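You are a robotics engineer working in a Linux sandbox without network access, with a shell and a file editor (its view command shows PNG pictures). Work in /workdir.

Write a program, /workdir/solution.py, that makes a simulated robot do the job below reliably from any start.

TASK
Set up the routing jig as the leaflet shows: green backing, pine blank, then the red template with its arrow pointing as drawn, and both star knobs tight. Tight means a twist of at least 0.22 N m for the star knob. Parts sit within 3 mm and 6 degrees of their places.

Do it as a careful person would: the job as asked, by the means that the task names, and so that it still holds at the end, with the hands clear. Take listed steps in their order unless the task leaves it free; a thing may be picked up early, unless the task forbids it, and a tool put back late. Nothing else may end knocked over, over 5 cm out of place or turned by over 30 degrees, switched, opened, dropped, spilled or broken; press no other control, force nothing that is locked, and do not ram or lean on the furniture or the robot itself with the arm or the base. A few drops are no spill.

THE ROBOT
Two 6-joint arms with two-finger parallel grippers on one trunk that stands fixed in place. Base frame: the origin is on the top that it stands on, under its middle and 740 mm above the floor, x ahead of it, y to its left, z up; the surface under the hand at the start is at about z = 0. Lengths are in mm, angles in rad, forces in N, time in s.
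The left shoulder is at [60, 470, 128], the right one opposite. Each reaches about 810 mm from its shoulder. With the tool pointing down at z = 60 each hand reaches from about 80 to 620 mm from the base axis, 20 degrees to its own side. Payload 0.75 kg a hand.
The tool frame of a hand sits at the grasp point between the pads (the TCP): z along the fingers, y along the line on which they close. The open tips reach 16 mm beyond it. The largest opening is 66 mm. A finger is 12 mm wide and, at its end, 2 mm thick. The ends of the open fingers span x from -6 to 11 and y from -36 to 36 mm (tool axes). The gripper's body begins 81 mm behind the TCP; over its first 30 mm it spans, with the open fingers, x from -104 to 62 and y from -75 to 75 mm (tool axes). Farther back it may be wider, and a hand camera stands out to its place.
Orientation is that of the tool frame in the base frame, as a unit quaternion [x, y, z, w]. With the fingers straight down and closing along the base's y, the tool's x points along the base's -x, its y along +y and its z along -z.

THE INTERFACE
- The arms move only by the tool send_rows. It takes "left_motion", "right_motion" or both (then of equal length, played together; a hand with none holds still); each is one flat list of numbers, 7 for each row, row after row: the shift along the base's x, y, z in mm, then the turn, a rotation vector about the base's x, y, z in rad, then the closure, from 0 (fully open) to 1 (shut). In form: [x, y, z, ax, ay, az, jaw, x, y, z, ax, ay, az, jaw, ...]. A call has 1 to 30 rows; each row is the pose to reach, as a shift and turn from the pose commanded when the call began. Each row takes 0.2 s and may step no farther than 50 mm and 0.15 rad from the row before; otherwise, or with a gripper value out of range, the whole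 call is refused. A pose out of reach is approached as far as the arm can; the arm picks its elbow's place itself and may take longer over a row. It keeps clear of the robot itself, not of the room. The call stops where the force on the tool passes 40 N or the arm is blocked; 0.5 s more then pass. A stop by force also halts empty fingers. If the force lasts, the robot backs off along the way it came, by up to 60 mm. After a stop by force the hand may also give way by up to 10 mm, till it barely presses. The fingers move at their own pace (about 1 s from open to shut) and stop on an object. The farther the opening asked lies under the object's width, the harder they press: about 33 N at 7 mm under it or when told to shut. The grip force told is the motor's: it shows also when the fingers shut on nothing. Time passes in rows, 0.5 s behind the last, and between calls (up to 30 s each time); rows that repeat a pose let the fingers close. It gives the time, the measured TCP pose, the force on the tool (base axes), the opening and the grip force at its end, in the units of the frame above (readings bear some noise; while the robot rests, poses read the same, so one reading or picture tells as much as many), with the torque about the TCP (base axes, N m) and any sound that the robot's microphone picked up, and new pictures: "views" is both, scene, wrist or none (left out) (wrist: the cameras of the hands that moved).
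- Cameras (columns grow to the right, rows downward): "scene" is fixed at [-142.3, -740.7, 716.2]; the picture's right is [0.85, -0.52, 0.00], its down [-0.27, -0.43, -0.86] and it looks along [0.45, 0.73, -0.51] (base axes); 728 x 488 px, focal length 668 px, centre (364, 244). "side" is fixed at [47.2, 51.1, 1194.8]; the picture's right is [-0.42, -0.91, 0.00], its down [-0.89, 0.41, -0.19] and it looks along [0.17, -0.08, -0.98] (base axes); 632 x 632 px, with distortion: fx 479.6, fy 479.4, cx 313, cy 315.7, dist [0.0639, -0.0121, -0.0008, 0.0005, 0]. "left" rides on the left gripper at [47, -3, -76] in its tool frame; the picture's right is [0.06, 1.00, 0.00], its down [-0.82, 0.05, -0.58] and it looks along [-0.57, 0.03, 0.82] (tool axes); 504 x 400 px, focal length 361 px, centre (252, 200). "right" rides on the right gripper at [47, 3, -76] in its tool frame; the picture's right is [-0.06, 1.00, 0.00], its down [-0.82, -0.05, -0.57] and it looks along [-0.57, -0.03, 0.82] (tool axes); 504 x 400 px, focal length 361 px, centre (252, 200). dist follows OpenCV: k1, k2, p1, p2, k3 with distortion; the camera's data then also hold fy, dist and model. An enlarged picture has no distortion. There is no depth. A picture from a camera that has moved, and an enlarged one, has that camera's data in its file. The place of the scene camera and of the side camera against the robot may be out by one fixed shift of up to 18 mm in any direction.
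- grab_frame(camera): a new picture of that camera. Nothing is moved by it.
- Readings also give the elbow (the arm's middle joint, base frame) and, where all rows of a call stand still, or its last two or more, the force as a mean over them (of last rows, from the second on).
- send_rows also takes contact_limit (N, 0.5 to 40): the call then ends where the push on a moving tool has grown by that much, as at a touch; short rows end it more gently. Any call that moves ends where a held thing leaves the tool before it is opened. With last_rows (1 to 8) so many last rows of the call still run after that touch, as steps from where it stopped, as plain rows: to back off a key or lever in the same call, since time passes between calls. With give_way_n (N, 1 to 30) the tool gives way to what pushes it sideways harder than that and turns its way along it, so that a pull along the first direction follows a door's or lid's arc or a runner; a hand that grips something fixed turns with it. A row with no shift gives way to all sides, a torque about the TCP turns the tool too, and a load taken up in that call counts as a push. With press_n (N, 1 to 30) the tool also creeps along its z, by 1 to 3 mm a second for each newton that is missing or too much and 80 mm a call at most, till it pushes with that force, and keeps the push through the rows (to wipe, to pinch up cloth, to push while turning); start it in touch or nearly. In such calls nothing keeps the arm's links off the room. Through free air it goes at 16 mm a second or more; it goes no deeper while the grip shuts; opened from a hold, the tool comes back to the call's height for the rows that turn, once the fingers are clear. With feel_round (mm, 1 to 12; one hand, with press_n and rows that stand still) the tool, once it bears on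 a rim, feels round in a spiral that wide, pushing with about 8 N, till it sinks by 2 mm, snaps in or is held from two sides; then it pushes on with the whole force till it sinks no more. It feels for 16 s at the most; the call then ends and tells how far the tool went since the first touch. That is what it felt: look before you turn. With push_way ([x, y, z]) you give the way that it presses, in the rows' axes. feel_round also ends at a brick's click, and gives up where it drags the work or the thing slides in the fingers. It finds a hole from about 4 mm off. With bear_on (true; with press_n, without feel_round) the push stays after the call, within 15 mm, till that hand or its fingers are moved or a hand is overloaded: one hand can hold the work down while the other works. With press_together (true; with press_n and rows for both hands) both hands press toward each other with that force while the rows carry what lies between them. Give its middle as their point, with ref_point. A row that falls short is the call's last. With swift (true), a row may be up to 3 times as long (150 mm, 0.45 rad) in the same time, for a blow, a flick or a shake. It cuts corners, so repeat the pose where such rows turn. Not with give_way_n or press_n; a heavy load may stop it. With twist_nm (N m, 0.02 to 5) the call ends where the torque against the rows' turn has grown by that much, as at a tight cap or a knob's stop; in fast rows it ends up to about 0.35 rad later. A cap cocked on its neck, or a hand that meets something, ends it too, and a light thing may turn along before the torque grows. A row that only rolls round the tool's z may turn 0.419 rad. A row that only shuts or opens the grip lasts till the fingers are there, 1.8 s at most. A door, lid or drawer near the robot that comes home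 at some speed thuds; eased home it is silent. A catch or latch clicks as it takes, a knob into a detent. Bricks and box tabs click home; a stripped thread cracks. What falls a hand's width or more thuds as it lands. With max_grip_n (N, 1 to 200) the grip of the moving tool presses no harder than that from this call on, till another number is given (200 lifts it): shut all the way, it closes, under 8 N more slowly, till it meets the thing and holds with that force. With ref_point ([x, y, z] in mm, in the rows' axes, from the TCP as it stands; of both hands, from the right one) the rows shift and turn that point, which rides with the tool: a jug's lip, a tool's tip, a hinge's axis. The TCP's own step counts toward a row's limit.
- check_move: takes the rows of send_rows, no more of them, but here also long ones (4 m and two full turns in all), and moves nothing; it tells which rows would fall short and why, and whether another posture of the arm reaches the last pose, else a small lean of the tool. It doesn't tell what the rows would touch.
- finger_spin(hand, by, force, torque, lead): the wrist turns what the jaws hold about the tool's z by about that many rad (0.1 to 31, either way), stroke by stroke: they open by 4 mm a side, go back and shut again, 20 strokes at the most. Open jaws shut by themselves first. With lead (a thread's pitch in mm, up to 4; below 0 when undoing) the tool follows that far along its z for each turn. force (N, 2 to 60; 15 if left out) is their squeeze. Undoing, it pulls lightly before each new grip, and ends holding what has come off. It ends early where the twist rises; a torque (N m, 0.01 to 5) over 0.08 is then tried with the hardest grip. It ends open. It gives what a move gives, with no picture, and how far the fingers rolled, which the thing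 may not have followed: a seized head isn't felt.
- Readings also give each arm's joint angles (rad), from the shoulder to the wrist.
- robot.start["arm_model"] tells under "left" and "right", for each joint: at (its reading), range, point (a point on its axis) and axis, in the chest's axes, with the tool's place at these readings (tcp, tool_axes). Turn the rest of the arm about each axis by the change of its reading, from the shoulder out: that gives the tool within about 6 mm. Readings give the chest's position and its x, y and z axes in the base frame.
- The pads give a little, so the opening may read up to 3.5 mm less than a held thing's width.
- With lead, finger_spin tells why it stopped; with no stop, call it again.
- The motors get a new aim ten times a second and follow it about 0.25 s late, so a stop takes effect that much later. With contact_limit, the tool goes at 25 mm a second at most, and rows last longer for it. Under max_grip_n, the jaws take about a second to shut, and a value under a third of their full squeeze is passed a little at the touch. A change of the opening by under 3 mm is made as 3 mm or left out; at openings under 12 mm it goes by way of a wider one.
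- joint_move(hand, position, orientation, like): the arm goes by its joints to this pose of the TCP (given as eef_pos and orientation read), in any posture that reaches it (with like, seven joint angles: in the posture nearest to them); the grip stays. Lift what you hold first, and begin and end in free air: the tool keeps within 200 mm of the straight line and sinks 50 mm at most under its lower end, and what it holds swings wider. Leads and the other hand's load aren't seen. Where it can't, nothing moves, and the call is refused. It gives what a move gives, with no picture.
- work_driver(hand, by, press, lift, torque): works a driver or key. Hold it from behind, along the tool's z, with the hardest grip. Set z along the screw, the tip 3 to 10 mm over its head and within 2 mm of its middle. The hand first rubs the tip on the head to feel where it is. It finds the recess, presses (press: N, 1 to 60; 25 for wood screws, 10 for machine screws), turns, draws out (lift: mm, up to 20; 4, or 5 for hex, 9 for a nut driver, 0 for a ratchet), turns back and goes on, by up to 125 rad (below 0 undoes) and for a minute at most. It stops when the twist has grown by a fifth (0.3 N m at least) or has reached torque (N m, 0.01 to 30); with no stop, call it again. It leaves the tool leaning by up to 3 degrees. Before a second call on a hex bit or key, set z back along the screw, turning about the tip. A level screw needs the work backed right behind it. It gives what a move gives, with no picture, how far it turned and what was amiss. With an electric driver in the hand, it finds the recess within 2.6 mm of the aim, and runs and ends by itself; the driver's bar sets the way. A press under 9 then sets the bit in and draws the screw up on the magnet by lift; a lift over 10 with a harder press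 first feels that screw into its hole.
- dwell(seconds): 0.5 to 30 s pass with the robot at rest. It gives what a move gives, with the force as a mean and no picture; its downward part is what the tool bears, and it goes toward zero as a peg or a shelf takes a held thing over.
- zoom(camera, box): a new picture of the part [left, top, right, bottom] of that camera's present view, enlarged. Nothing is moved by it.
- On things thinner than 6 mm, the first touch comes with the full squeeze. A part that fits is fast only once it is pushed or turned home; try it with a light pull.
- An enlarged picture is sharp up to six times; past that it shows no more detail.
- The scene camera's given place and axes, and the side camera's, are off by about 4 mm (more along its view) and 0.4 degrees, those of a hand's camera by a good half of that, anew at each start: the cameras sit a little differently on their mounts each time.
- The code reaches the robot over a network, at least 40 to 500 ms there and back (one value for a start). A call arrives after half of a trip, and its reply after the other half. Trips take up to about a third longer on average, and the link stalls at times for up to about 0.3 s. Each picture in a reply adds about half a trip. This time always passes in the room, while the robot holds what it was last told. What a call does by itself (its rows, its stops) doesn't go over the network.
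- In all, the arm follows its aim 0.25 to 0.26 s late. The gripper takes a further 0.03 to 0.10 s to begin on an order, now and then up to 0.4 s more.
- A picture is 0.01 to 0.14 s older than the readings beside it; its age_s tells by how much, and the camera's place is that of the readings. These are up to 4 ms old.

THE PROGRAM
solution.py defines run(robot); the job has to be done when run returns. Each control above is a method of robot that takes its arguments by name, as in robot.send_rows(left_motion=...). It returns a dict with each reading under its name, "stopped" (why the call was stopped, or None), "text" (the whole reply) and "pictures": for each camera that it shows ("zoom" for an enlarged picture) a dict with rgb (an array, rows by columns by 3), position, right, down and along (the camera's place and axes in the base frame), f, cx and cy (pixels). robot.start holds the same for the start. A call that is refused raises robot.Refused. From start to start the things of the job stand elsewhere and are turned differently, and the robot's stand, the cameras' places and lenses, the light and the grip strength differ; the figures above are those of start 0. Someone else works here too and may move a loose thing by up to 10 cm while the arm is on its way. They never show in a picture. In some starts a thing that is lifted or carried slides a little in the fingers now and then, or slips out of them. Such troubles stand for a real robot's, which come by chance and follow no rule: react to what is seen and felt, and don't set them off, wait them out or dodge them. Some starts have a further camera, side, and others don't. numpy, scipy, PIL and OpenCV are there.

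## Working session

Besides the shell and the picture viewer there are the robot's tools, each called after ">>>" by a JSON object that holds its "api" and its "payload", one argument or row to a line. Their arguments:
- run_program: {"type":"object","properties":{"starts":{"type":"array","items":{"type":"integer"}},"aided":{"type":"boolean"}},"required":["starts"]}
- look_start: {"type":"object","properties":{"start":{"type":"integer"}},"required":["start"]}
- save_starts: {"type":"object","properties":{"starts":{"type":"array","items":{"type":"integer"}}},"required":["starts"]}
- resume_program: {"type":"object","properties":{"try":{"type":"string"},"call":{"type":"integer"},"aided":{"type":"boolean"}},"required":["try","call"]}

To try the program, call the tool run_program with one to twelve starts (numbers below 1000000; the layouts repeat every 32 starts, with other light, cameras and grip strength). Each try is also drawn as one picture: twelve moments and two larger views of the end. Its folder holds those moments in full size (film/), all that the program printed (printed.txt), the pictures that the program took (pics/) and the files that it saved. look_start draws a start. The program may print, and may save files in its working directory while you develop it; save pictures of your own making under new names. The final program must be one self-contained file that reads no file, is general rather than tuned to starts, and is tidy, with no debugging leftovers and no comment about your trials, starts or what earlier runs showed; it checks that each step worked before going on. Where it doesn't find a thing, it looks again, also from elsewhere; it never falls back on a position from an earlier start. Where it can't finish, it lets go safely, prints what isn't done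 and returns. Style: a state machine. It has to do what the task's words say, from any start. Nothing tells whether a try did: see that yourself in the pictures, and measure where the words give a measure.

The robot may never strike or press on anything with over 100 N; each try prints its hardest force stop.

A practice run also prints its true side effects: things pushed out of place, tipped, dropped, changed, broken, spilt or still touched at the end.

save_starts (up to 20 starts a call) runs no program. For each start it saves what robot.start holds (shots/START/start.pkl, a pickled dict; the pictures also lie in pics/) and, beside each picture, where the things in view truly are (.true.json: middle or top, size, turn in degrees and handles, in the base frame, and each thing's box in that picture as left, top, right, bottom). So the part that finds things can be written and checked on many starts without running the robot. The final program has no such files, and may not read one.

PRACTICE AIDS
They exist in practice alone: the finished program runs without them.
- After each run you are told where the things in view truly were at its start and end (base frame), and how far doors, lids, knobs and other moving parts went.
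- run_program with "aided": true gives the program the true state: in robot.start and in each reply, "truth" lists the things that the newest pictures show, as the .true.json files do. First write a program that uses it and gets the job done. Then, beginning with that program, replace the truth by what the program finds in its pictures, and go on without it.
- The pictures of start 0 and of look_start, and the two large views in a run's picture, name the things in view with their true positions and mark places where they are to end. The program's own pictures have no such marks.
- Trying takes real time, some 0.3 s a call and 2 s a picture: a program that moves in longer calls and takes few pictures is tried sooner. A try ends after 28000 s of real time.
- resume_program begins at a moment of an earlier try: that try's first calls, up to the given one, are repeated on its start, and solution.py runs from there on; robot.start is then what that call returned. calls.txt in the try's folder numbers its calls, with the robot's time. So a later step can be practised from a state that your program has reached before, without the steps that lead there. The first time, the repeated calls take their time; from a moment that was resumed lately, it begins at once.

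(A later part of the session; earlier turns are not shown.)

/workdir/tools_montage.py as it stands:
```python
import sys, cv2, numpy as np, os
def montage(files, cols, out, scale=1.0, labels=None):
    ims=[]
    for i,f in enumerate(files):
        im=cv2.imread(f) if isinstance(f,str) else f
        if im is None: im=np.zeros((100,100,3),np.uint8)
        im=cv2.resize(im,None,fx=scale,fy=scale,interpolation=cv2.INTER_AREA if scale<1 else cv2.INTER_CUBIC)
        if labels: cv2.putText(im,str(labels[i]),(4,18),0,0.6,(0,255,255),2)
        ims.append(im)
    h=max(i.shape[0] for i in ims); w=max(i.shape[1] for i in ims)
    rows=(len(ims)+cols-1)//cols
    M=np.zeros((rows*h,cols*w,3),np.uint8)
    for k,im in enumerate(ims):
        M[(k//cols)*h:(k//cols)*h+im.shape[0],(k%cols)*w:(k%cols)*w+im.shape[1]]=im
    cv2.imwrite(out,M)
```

View /workdir/tmp/side0.png

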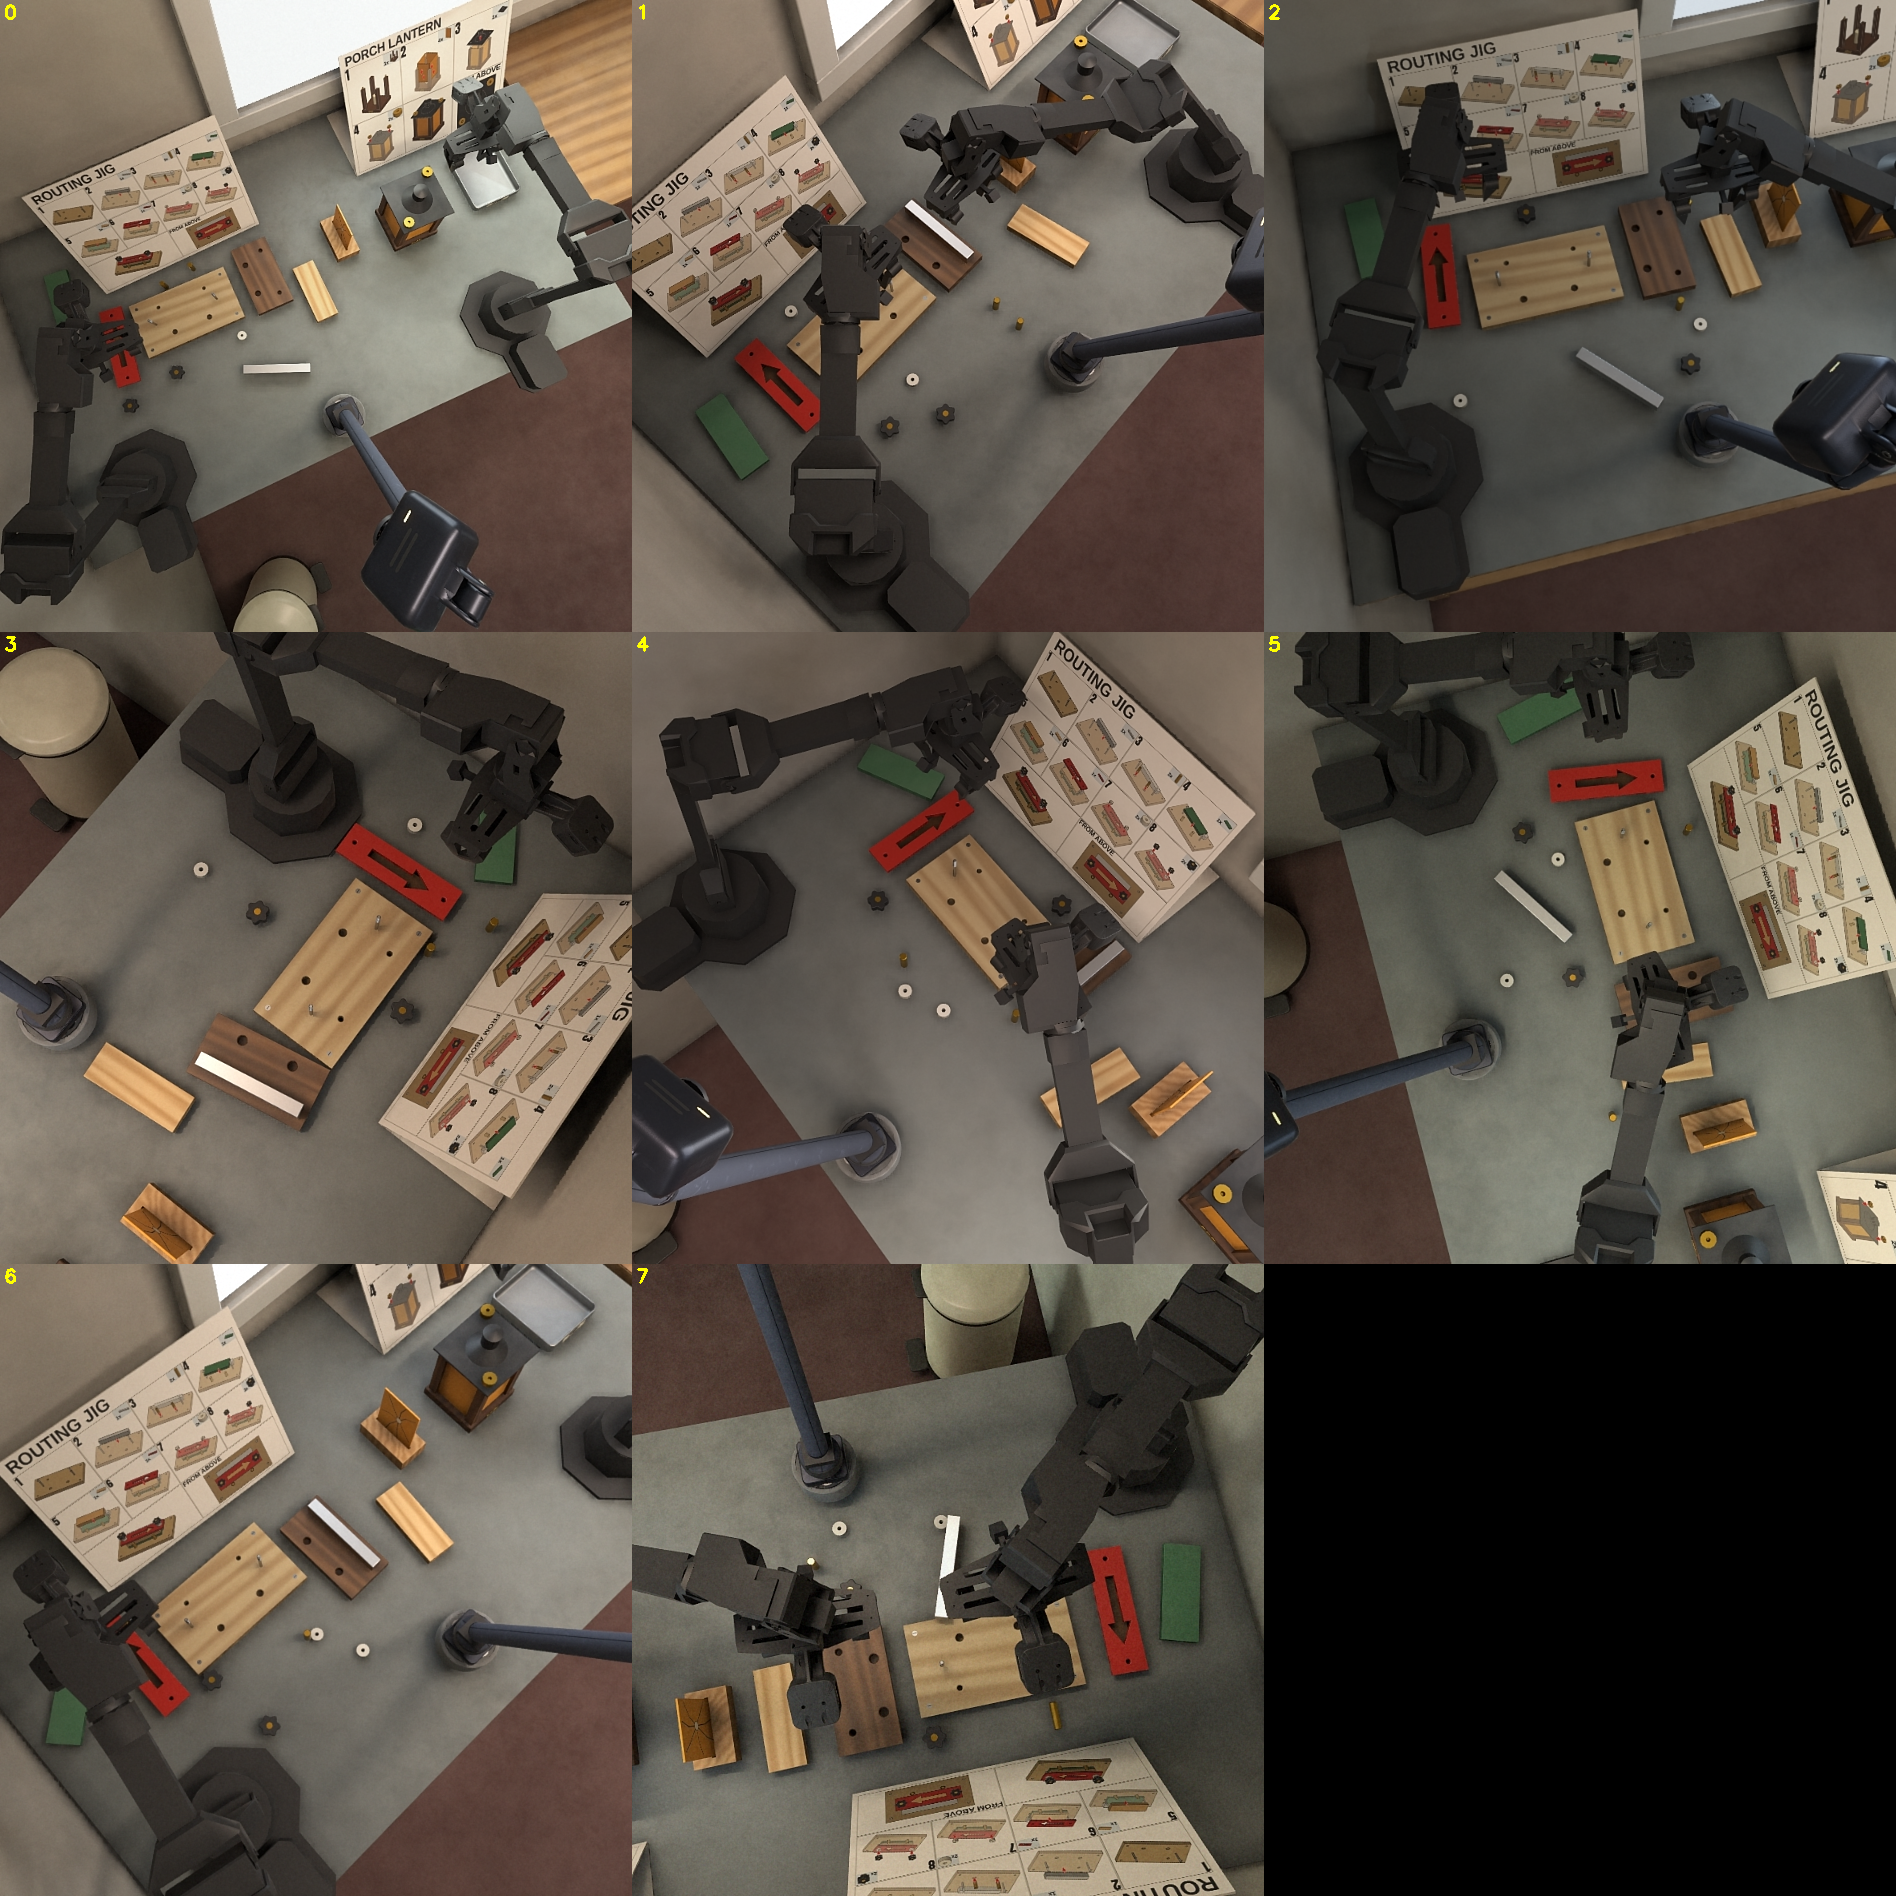

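```bash
cd /workdir; cat > solution.py <<'EOF'
import numpy as np, cv2
def run(robot):
    def z(cam, box, name):
        r = robot.zoom(camera=cam, box=box)
        p = r['pictures']['zoom']
        print(name, p['rgb'].shape, {k:v for k,v in p.items() if k!='rgb'}, r['text'][:300], r.get('time'))
        cv2.imwrite(name+'.png', p['rgb'][...,::-1])
    print(dir(robot))
    z('side',[0,40,300,340],'leaf')
    z('side',[0,140,130,270],'leaf1')
    z('side',[80,100,210,230],'leaf2')
    z('side',[160,60,290,190],'leaf3')
    z('side',[170,150,300,280],'leaf4')
    z('side',[50,200,180,330],'leaf5')
    z('side',[140,230,420,430],'base')
    z('scene',[330,30,560,290],'sleaf')
    z('scene',[200,110,400,360],'sbase')
EOF
```

```text
(no output)
```

>>> {"api": "run_program", "payload": {
  "starts": [6],
  "aided": true
}}

```text
start 6: the program ran to its end; ended at 5 s after 9 calls; force stops 0; side effects: none; picture: runs/003_start6/film.png
truly, at the start (base frame, mm): aluminum fence middle [278.0, 23.0, 27.0], turned 2.0 degrees; fiberboard backing middle [385.0, 548.0, 6.0], turned 133.0 degrees; pine blank middle [213.0, -91.0, 10.0], turned -5.0 degrees; arrow template middle [348.0, 428.0, 16.0], turned 0.0 degrees; stop peg middle [191.0, 191.0, 20.0], turned -17.0 degrees; spacer collar middle [183.0, 176.0, 5.0], turned -109.0 degrees; stop peg middle [409.0, 395.0, 20.0], turned -160.0 degrees; spacer collar middle [109.0, 138.0, 5.0], turned 29.0 degrees; star knob middle [245.0, 359.0, 12.0], turned 66.0 degrees; star knob middle [124.0, 339.0, 12.0], turned -17.0 degrees; thumb nut middle [374.0, -401.0, 149.0], turned -90.0 degrees; lantern roof middle [328.0, -355.0, 165.0], turned -90.0 degrees; thumb nut middle [282.0, -309.0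, 149.0], turned -90.0 degrees; amber pane middle [282.0, -355.0, 78.0], turned -90.0 degrees; amber pane middle [328.0, -309.0, 78.0], turned -180.0 degrees; lantern frame middle [328.0, -355.0, 76.0], turned -90.0 degrees
truly, at the end (base frame, mm): aluminum fence middle [278.0, 23.0, 27.0], turned 2.0 degrees; fiberboard backing middle [385.0, 548.0, 6.0], turned 133.0 degrees; pine blank middle [213.0, -91.0, 10.0], turned -5.0 degrees; arrow template middle [348.0, 428.0, 16.0], turned 0.0 degrees; stop peg middle [191.0, 191.0, 20.0], turned -17.0 degrees; spacer collar middle [183.0, 176.0, 5.0], turned -109.0 degrees; stop peg middle [409.0, 395.0, 20.0], turned -160.0 degrees; spacer collar middle [109.0, 138.0, 5.0], turned 29.0 degrees; star knob middle [245.0, 359.0, 12.0], turned 66.0 degrees; star knob middle [124.0, 339.0, 12.0], turned -17.0 degrees; thumb nut middle [374.0, -401.0, 149.0], turned -90.0 degrees; lantern roof middle [328.0, -355.0, 165.0], turned -90.0 degrees; thumb nut middle [282.0, -309.0, 149.0], turned -90.0 degrees; amber pane middle [282.0, -355.0, 78.0], turned -90.0 degrees; amber pane middle [328.0, -309.0, 78.0], turned -180.0 degrees; lantern frame middle [328.0, -355.0, 76.0], turned -90.0 degrees
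13 times; it has an f, cx and cy of its own None
leaf1 (632, 632, 3) {'position': array([  16.8,  339.8, 1158.9]), 'right': array([-0.6826, -0.7308,  0.    ]), 'down': array([-0.7047,  0.6582, -0.2648]), 'along': array([ 0.1935, -0.1807, -0.9643]), 'f': 3294.9, 'cx': 1516.1, 'cy': 852.1, 'age_s': 0.043} 4.89 times; it has an f, cx and cy of its own None
leaf2 (632, 632, 3) {'position': array([  16.8,  339.8, 1158.9]), 'right': array([-0.6826, -0.7308,  0.    ]), 'down': array([-0.7047,  0.6582, -0.2648]), 'along': array([ 0.1935, -0.1807, -0.9643]), 'f': 3299.0, 'cx': 1132.6, 'cy': 1048.1, 'age_s': 0.035} 4.90 times; it has an f, cx and cy of its own None
leaf3 (632, 632, 3) {'position': array([  16.8,  339.8, 1158.9]), 'right': array([-0.6826, -0.7308,  0.    ]), 'down': array([-0.7047,  0.6582, -0.2648]), 'along': array([ 0.1935, -0.1807, -0.9643]), 'f': 3290.9, 'cx': 743.6, 'cy': 1240.4, 'age_s': 0.026} 4.89 times; it has an f, cx and cy of its own None
leaf4 (632, 632, 3) {'position': array([  16.8,  339.8, 1158.9]), 'right': array([-0.6826, -0.7308,  0.    ]), 'down': array([-0.7047,  0.6582, -0.2648]), 'along': array([ 0.1935, -0.1807, -0.9643]), 'f': 3282.7, 'cx': 695.0, 'cy': 804.9, 'age_s': 0.027} 4.88 times; it has an f, cx and cy of its own None
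leaf5 (632, 632, 3) {'position': array([  16.8,  339.8, 1158.9]), 'right': array([-0.6826, -0.7308,  0.    ]), 'down': array([-0.7047,  0.6582, -0.2648]), 'along': array([ 0.1935, -0.1807, -0.9643]), 'f': 3286.8, 'cx': 1275.4, 'cy': 562.1, 'age_s': 0.018} 4.88 times; it has an f, cx and cy of its own None
base (632, 632, 3) {'position': array([  16.8,  339.8, 1158.9]), 'right': array([-0.6826, -0.7308,  0.    ]), 'down': array([-0.7047,  0.6582, -0.2648]), 'along': array([ 0.1935, -0.1807, -0.9643]), 'f': 1524.4, 'cx': 390.2, 'cy': 283.5, 'age_s': 0.042} 2.26 times; it has an f, cx and cy of its own None
sleaf (488, 728, 3) {'position': array([-105.7, -590.9,  895.6]), 'right': array([ 0.82  , -0.5723,  0.    ]), 'down': array([-0.4026, -0.5768, -0.7107]), 'along': array([ 0.4068,  0.5828, -0.7034]), 'f': 1247.5, 'cx': 212.0, 'cy': 401.7, 'age_s': 0.03} 1.88 times; it has an f, cx and cy of its own None
sbase (488, 728, 3) {'position': array([-105.7, -590.9,  895.6]), 'right': array([ 0.82  , -0.5723,  0.    ]), 'down': array([-0.4026, -0.5768, -0.7107]), 'along': array([ 0.4068,  0.5828, -0.7034]), 'f': 1297.4, 'cx': 488.9, 'cy': 261.6, 'age_s': 0.045} 1.95 times; it has an f, cx and cy of its own None
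```

```bash
cd /workdir; ls -R runs/003_start6 | head -50; cat runs/003_start6/printed.txt | head -3 | cut -c1-1500; cat runs/003_start6/calls.txt; python3 -c "
from tools_montage import *
d='runs/003_start6/'
import glob
def f(n): return glob.glob(d+'**/'+n+'.png',recursive=True)[0]
montage([f(n) for n in ['leaf1','leaf2','leaf3','leaf4','leaf5','base']],3,'tmp/a.png')
"
```

```text
runs/003_start6:
base.png
calls.txt
film
film.png
leaf.png
leaf1.png
leaf2.png
leaf3.png
leaf4.png
leaf5.png
pics
printed.txt
sbase.png
sleaf.png
solution.py

runs/003_start6/film:
00_0s.png
01_0s.png
02_0s.png
03_0s.png
04_0s.png
05_0s.png
06_5s.png
07_5s.png
08_5s.png
09_5s.png
10_5s.png
11_5s.png

runs/003_start6/pics:
000_left.json
000_left.png
000_right.json
000_right.png
000_scene.json
000_scene.png
000_side.json
000_side.png
001_zoom.json
001_zoom.png
002_zoom.json
002_zoom.png
003_zoom.json
003_zoom.png
004_zoom.json
004_zoom.png
005_zoom.json
005_zoom.png
['Refused', '__class__', '__delattr__', '__dict__', '__dir__', '__doc__', '__eq__', '__firstlineno__', '__format__', '__ge__', '__getattr__', '__getattribute__', '__getstate__', '__gt__', '__hash__', '__init__', '__init_subclass__', '__le__', '__lt__', '__module__', '__ne__', '__new__', '__reduce__', '__reduce_ex__', '__repr__', '__setattr__', '__sizeof__', '__static_attributes__', '__str__', '__subclasshook__', '__weakref__', '_answer', '_n', 'start']
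leaf (632, 632, 3) {'position': array([  16.8,  339.8, 1158.9]), 'right': array([-0.6826, -0.7308,  0.    ]), 'down': array([-0.7047,  0.6582, -0.2648]), 'along': array([ 0.1935, -0.1807, -0.9643]), 'f': 1432.5, 'cx': 658.6, 'cy': 580.2, 'age_s': 0.042} 2.13 times; it has an f, cx and cy of its own None
leaf1 (632, 632, 3) {'position': array([  16.8,  339.8, 1158.9]), 'right': array([-0.6826, -0.7308,  0.    ]), 'down': array([-0.7047,  0.6582, -0.2648]), 'along': array([ 0.1935, -0.1807, -0.9643]), 'f': 3294.9, 'cx': 1516.1, 'cy': 852.1, 'age_s': 0.043} 4.89 times; it has an f, cx and cy of its own None
1 0.2 s zoom
2 0.8 s zoom
3 1.4 s zoom
4 2.0 s zoom
5 2.6 s zoom
6 3.2 s zoom
7 3.8 s zoom
8 4.4 s zoom
9 5.0 s zoom
```

View /workdir/tmp/a.png

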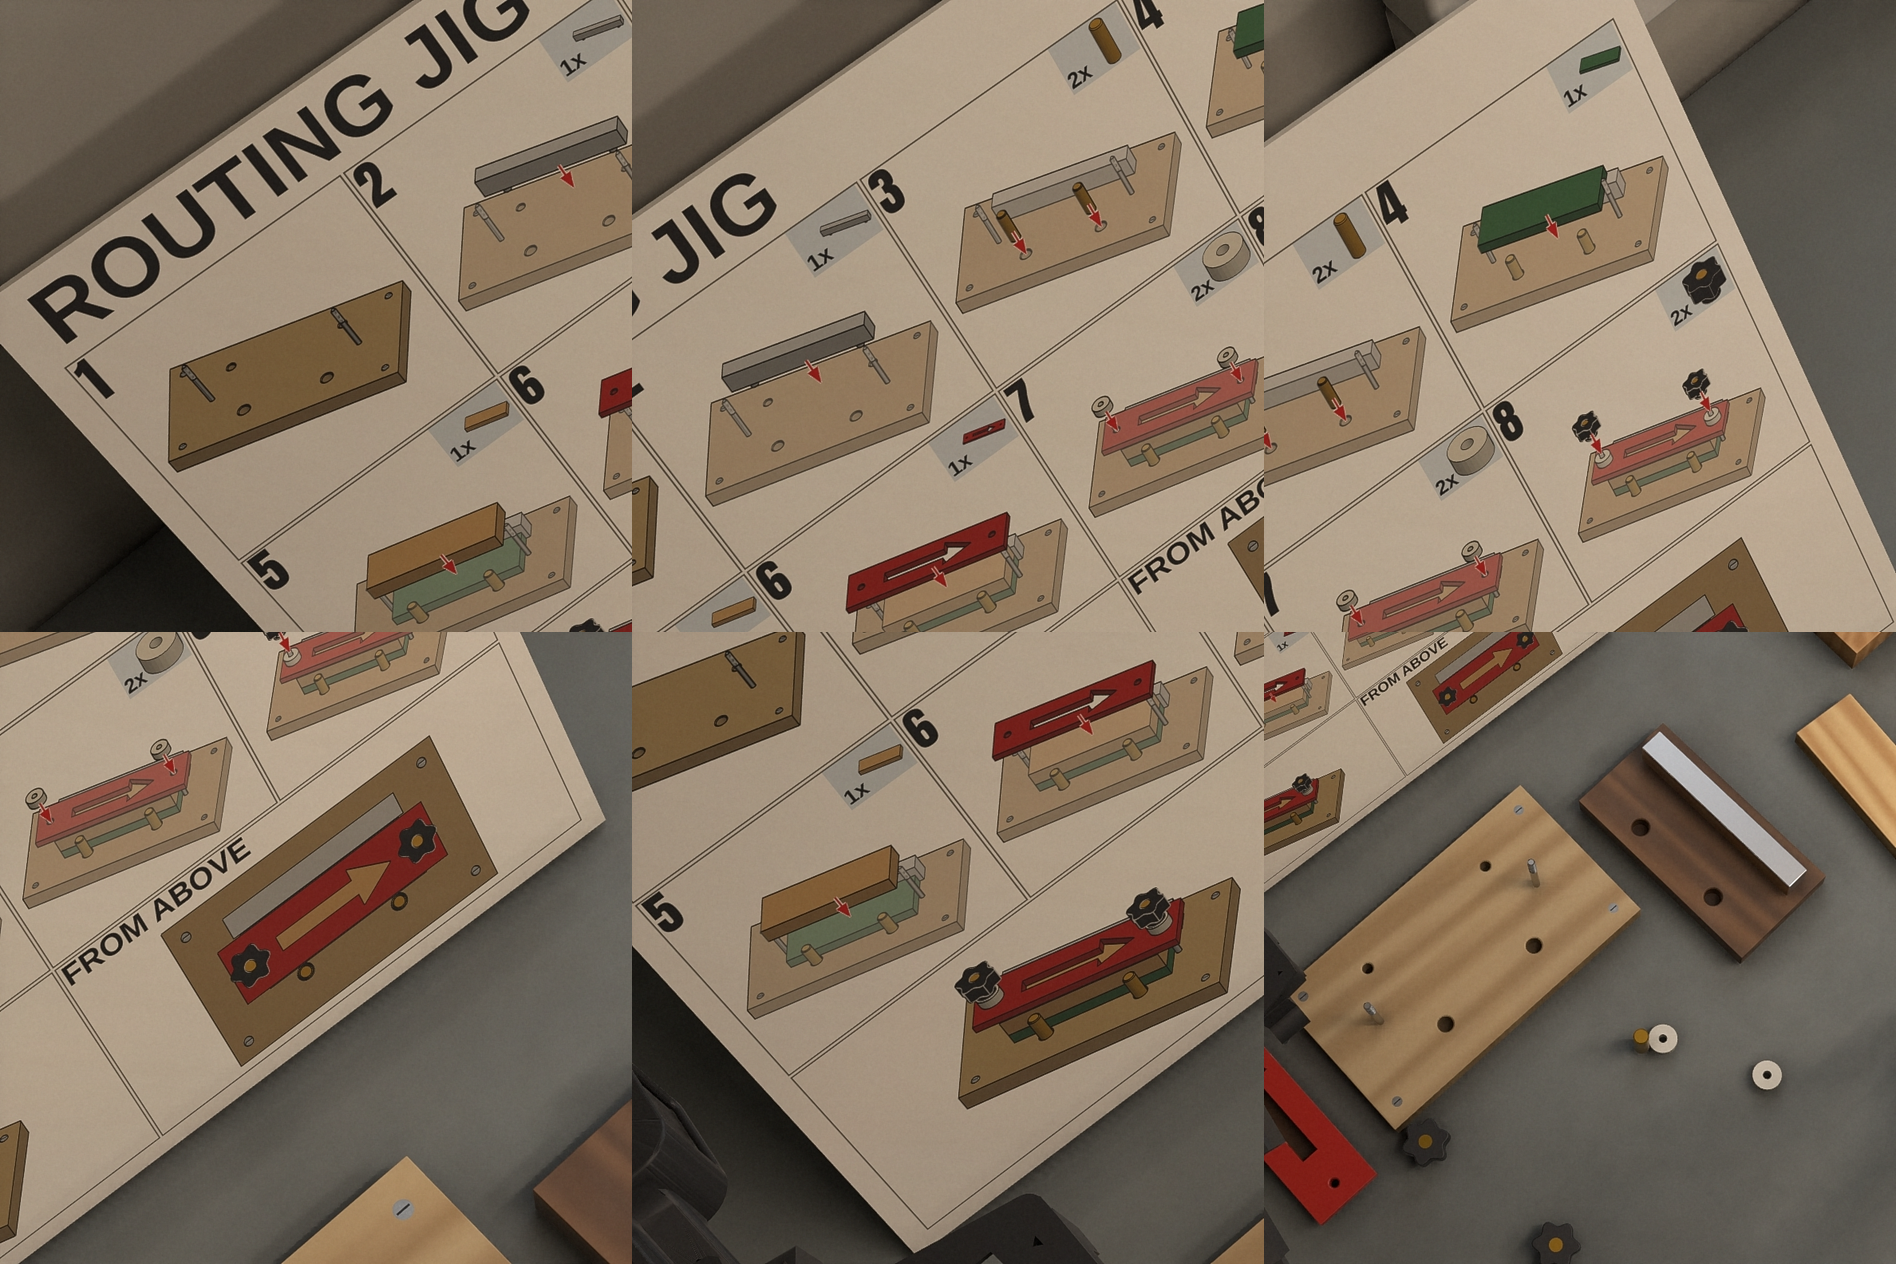

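View /workdir/runs/003_start6/film.png

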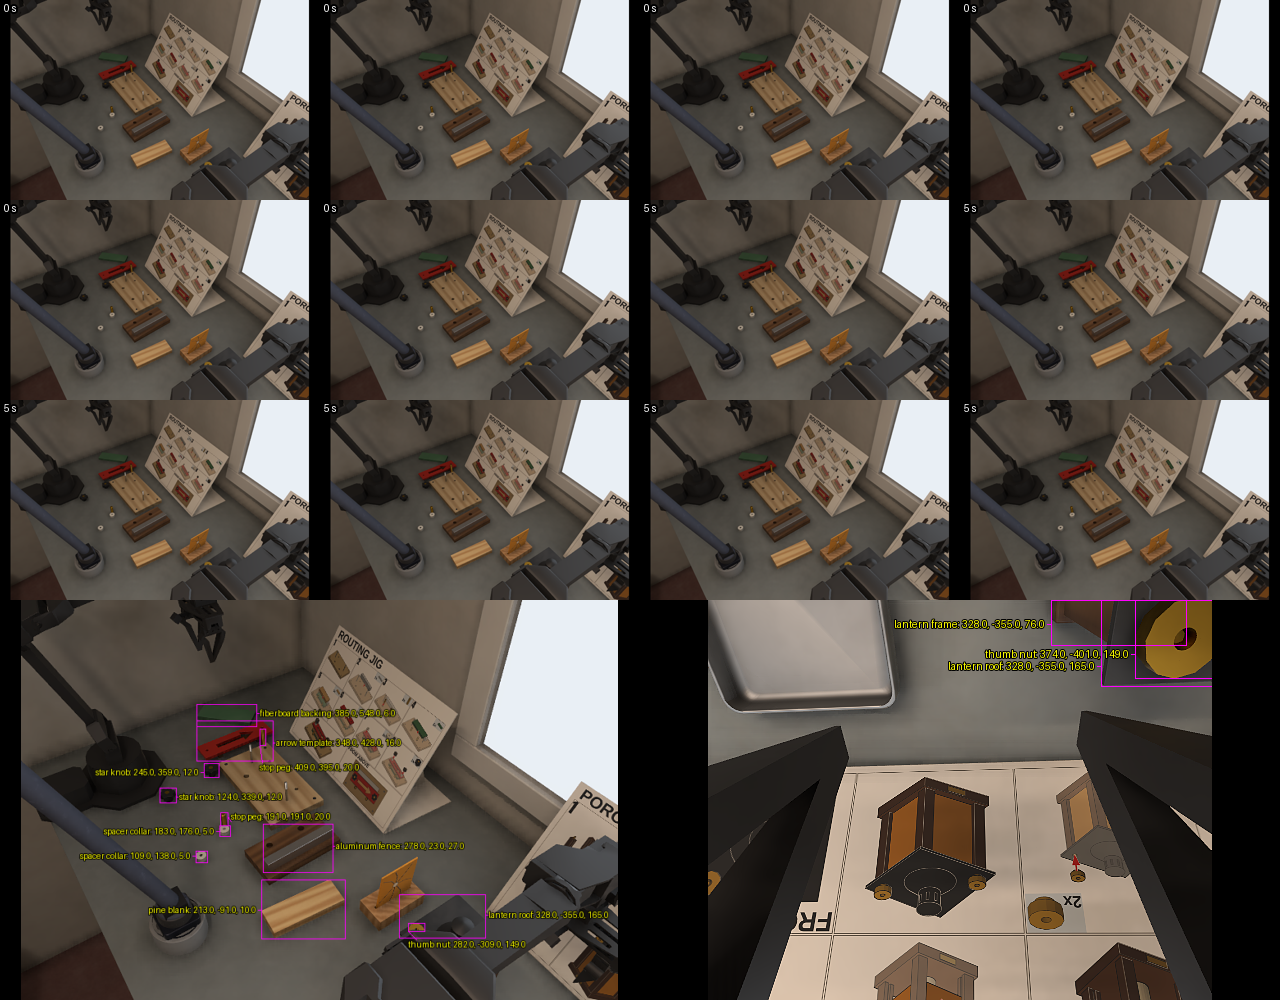

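```bash
cd /workdir; mkdir -p dev; mv tools_montage.py dev/; cat > dev/lib.py <<'EOF'
import pickle, json, numpy as np, cv2, glob, os
from tools_montage import montage
def load(s): return pickle.load(open(f'/workdir/shots/{s}/start.pkl','rb'))
def truth(s):
    things={}
    for f in glob.glob(f'/workdir/shots/{s}/pics/*.true.json'):
        for t in json.load(open(f))['things']:
            things[(t['name'],tuple(t['centre']))]=t
    return list(things.values())
def proj(p,X):
    R=np.array([p['right'],p['down'],p['along']]); c=(np.asarray(X,float)-p['position'])@R.T
    x=c[...,0]/c[...,2]; y=c[...,1]/c[...,2]
    if 'dist' in p:
        k1,k2,p1,p2,k3=p['dist']; r2=x*x+y*y; d=1+k1*r2+k2*r2*r2+k3*r2**3
        x,y=x*d+2*p1*x*y+p2*(r2+2*x*x), y*d+p1*(r2+2*y*y)+2*p2*x*y
    return np.stack([p['cx']+p['f']*x,p['cy']+p.get('fy',p['f'])*y],-1)
def ortho(p,x0,x1,y0,y1,z,res):
    xs=np.arange(x1,x0,-res); ys=np.arange(y1,y0,-res)
    X=np.stack(np.broadcast_arrays(xs[:,None],ys[None,:],np.float64(z)),-1)
    uv=proj(p,X).astype(np.float32)
    return cv2.remap(p['rgb'],uv[...,0],uv[...,1],cv2.INTER_CUBIC)
def loadpic(png):
    p=json.load(open(png[:-4]+'.json'))
    for k in('position','right','down','along','dist'):
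        if k in p: p[k]=np.array(p[k],float)
    p['rgb']=cv2.imread(png)[...,::-1].copy(); return p
EOF
cd dev; python3 -c "
from lib import *
names=set()
for s in range(32):
    for t in truth(s): names.add((t['name'],tuple(t['size'])))
for n in sorted(names): print(n)
ims=[ortho(load(s)['pictures']['side'],-20,720,-260,680,15,2.0)[...,::-1].copy() for s in range(32)]
montage(ims[8:20],4,'../tmp/a.png',1,list(range(8,20)))
montage(ims[20:32],4,'../tmp/b.png',1,list(range(20,32)))
"
```

```text
('aluminum fence', (160.0, 20.0, 35.0))
('amber pane', (83.0, 3.0, 119.0))
('arrow template', (192.0, 54.0, 8.0))
('cracked pane', (83.0, 3.0, 119.0))
('fiberboard backing', (150.0, 56.0, 12.0))
('lantern frame', (120.0, 120.0, 151.0))
('lantern leaflet', (420.0, 193.0, 265.0))
('lantern roof', (128.0, 128.0, 54.0))
('pane stand', (110.0, 60.0, 30.0))
('peg holder', (94.0, 180.0, 20.0))
('pine blank', (150.0, 56.0, 19.0))
('routing jig leaflet', (420.0, 193.0, 265.0))
('scrap tray', (130.0, 160.0, 25.0))
('spacer collar', (22.0, 22.0, 10.0))
('star knob', (36.0, 32.0, 24.0))
('stop peg', (12.0, 12.0, 40.0))
('template rest', (122.0, 48.0, 12.0))
('thumb nut', (24.0, 24.0, 14.0))
```

View /workdir/tmp/a.png

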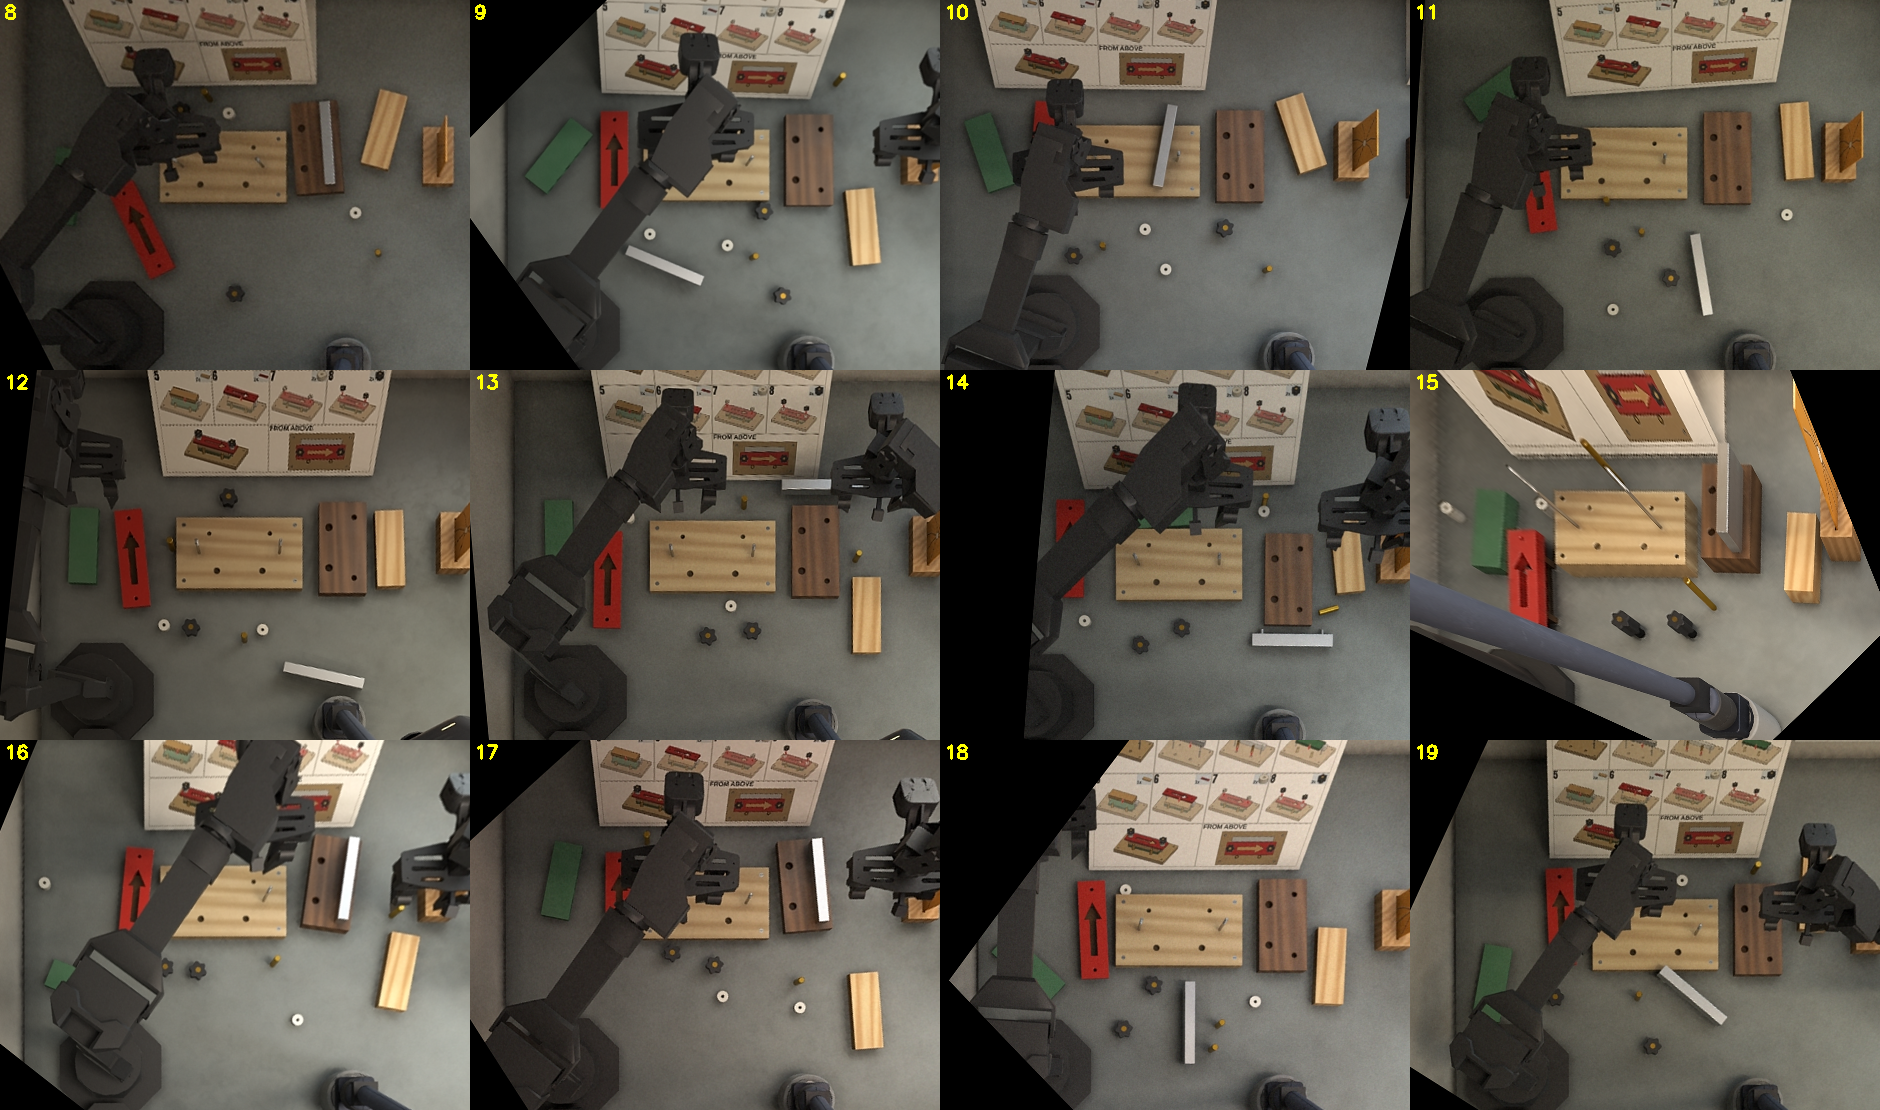

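View /workdir/tmp/b.png

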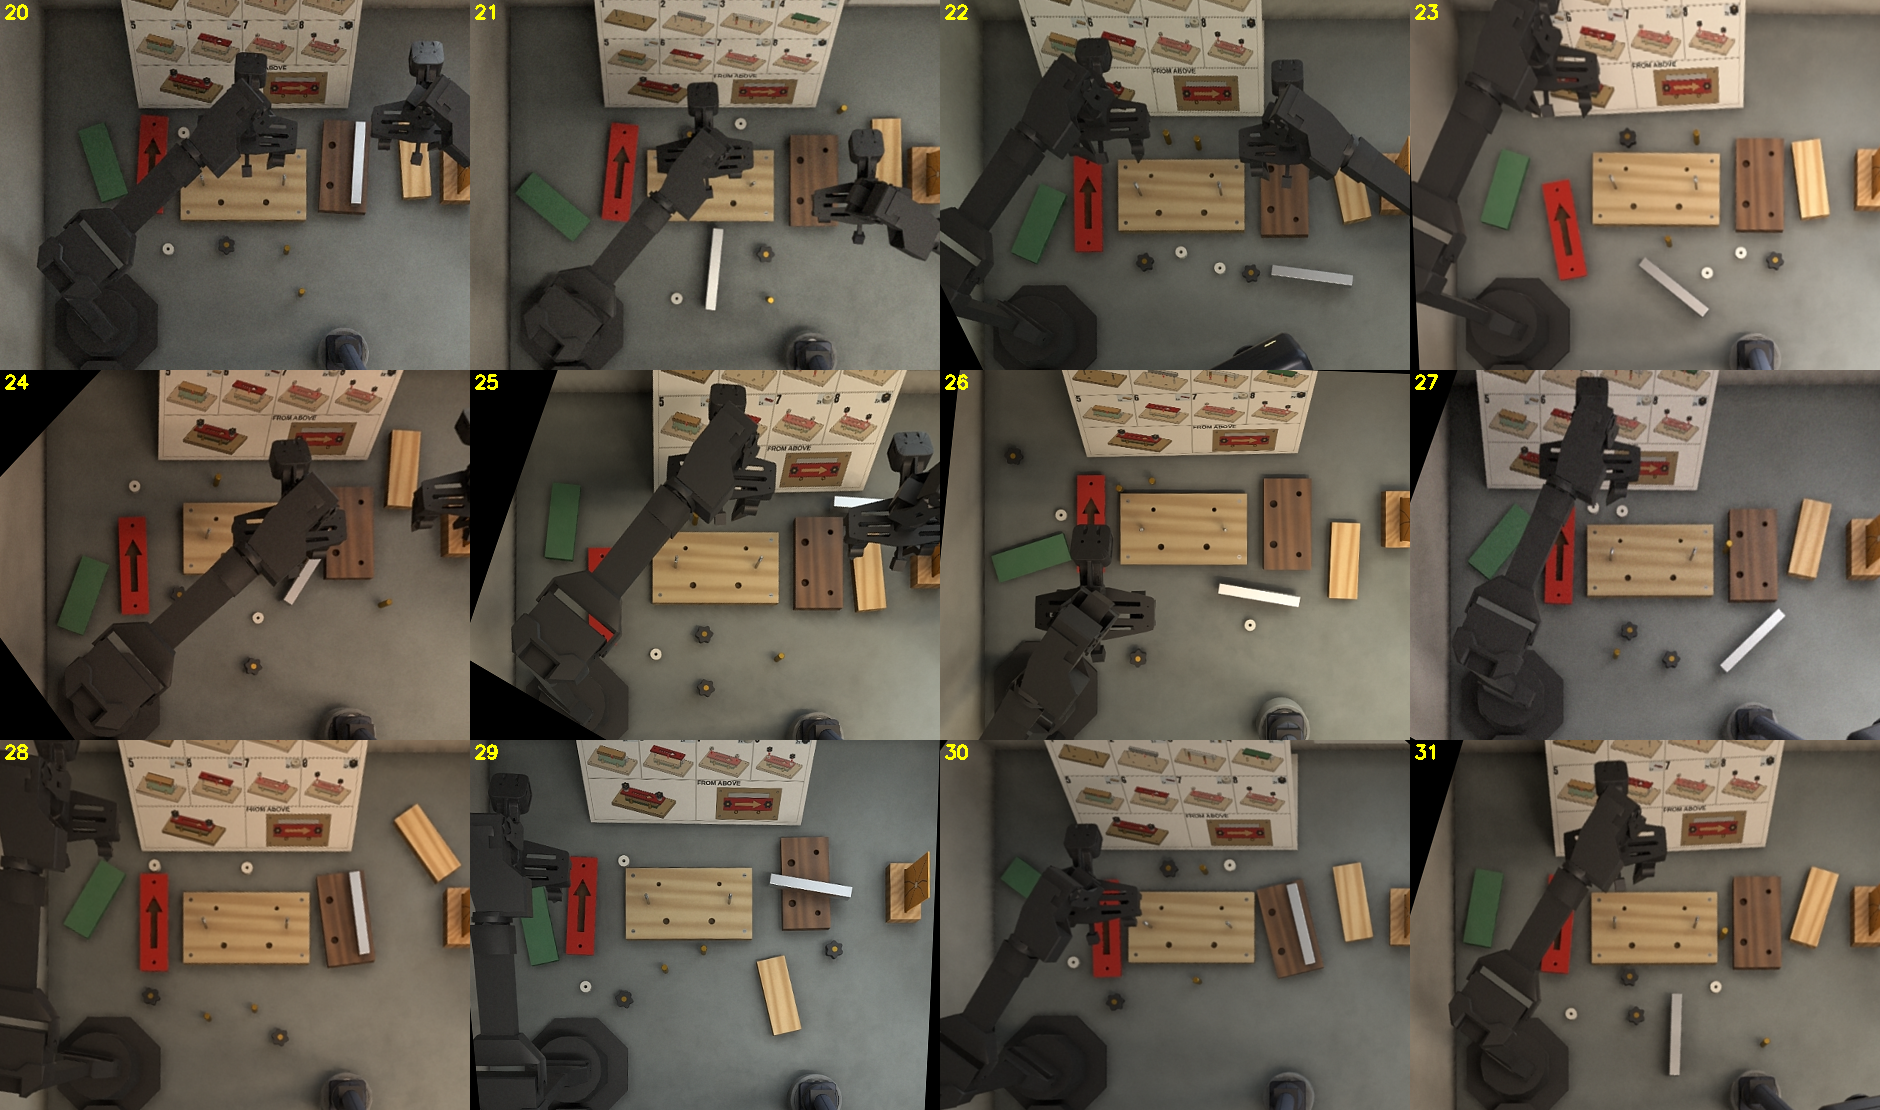

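```bash
cd /workdir; cat > solution.py <<'EOF'
import numpy as np, cv2, pickle
from scipy.spatial.transform import Rotation as Ro
DOWN=np.diag([-1.,1,-1])
def run(robot):
    log=[]
    st={'r':robot.start}
    def pose(h='left'):
        r=st['r']; return np.array(r[h+'_eef_pos']),Ro.from_quat(r[h+'_orientation']).as_matrix()
    def rows(d,w,jaw=0,views='none',h='left',**k):
        n=max(1,int(np.ceil(max(np.linalg.norm(d)/35,np.linalg.norm(w)/0.12))))
        m=[]
        for i in range(1,n+1):
            s=i/n; m+=[*(np.array(d)*s),*(np.array(w)*s),jaw]
        m+=m[-7:]
        r=robot.send_rows(**{h+'_motion':[float(x) for x in m]},views=views,**k)
        st['r']=r
        log.append(dict(d=d,w=w,jaw=jaw,r={a:b for a,b in r.items() if a!='pictures'},pics={c:{a:b for a,b in p.items()} for c,p in r.get('pictures',{}).items()}))
        return r
    def goto(p,R,views='wrist'):
        p0,R0=pose()
        r=rows(np.array(p)-p0,Ro.from_matrix(R@R0.T).as_rotvec(),views=views)
        p1,R1=pose()
        print(np.round(p1-p,1),np.round(np.degrees(Ro.from_matrix(R1@R.T).as_rotvec()),2),r['stopped'],r['time'],r['left_force'])
        return r
    def ori(yaw,pitch=0,roll=0):
        return Ro.from_euler('ZYX',[yaw,pitch,roll],degrees=True).as_matrix()@DOWN
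    B=np.array([348,245,18.])
    first=True
    for yaw,pitch,roll,dist in [(0,0,0,200),(0,15,0,250),(0,30,0,250),(0,-10,0,250),(-40,0,0,250),(-90,0,0,250),(-140,0,0,250),(-180,0,0,250),(-140,20,0,250),(-90,25,0,250),(-40,20,15,250),(0,20,-15,250),(40,0,0,250),(90,0,0,250),(40,20,0,280),(0,0,0,200)]:
        R=ori(yaw,pitch,roll)
        along=R@np.array([-0.57,0.03,0.82]); cam=B-along*(dist+60)
        p=cam-R@np.array([47,-3,-76.])
        r=goto(p,R)
        if first: print(r['text']); first=False
    # small steps
    for d in [(1,0,0)]*6+[(-1,0,0)]*6+[(0,1,0)]*6+[(0,-1,0)]*6+[(0,0,-1)]*6+[(0,0,1)]*6:
        p0,R0=pose(); r=rows(np.array(d,float),np.zeros(3)); p1,R1=pose()
        print(d,np.round(p1-p0,1),np.round(np.degrees(Ro.from_matrix(R1@R0.T).as_rotvec()),2),r['left_force'],r['left_joint angles'])
    for b in [[60,0,260,160],[240,0,440,160],[60,140,260,300],[240,140,440,300]]:
        robot.zoom(camera='left',box=b)
    pickle.dump(log,open('log.pkl','wb'))
EOF
```

```text
(no output)
```

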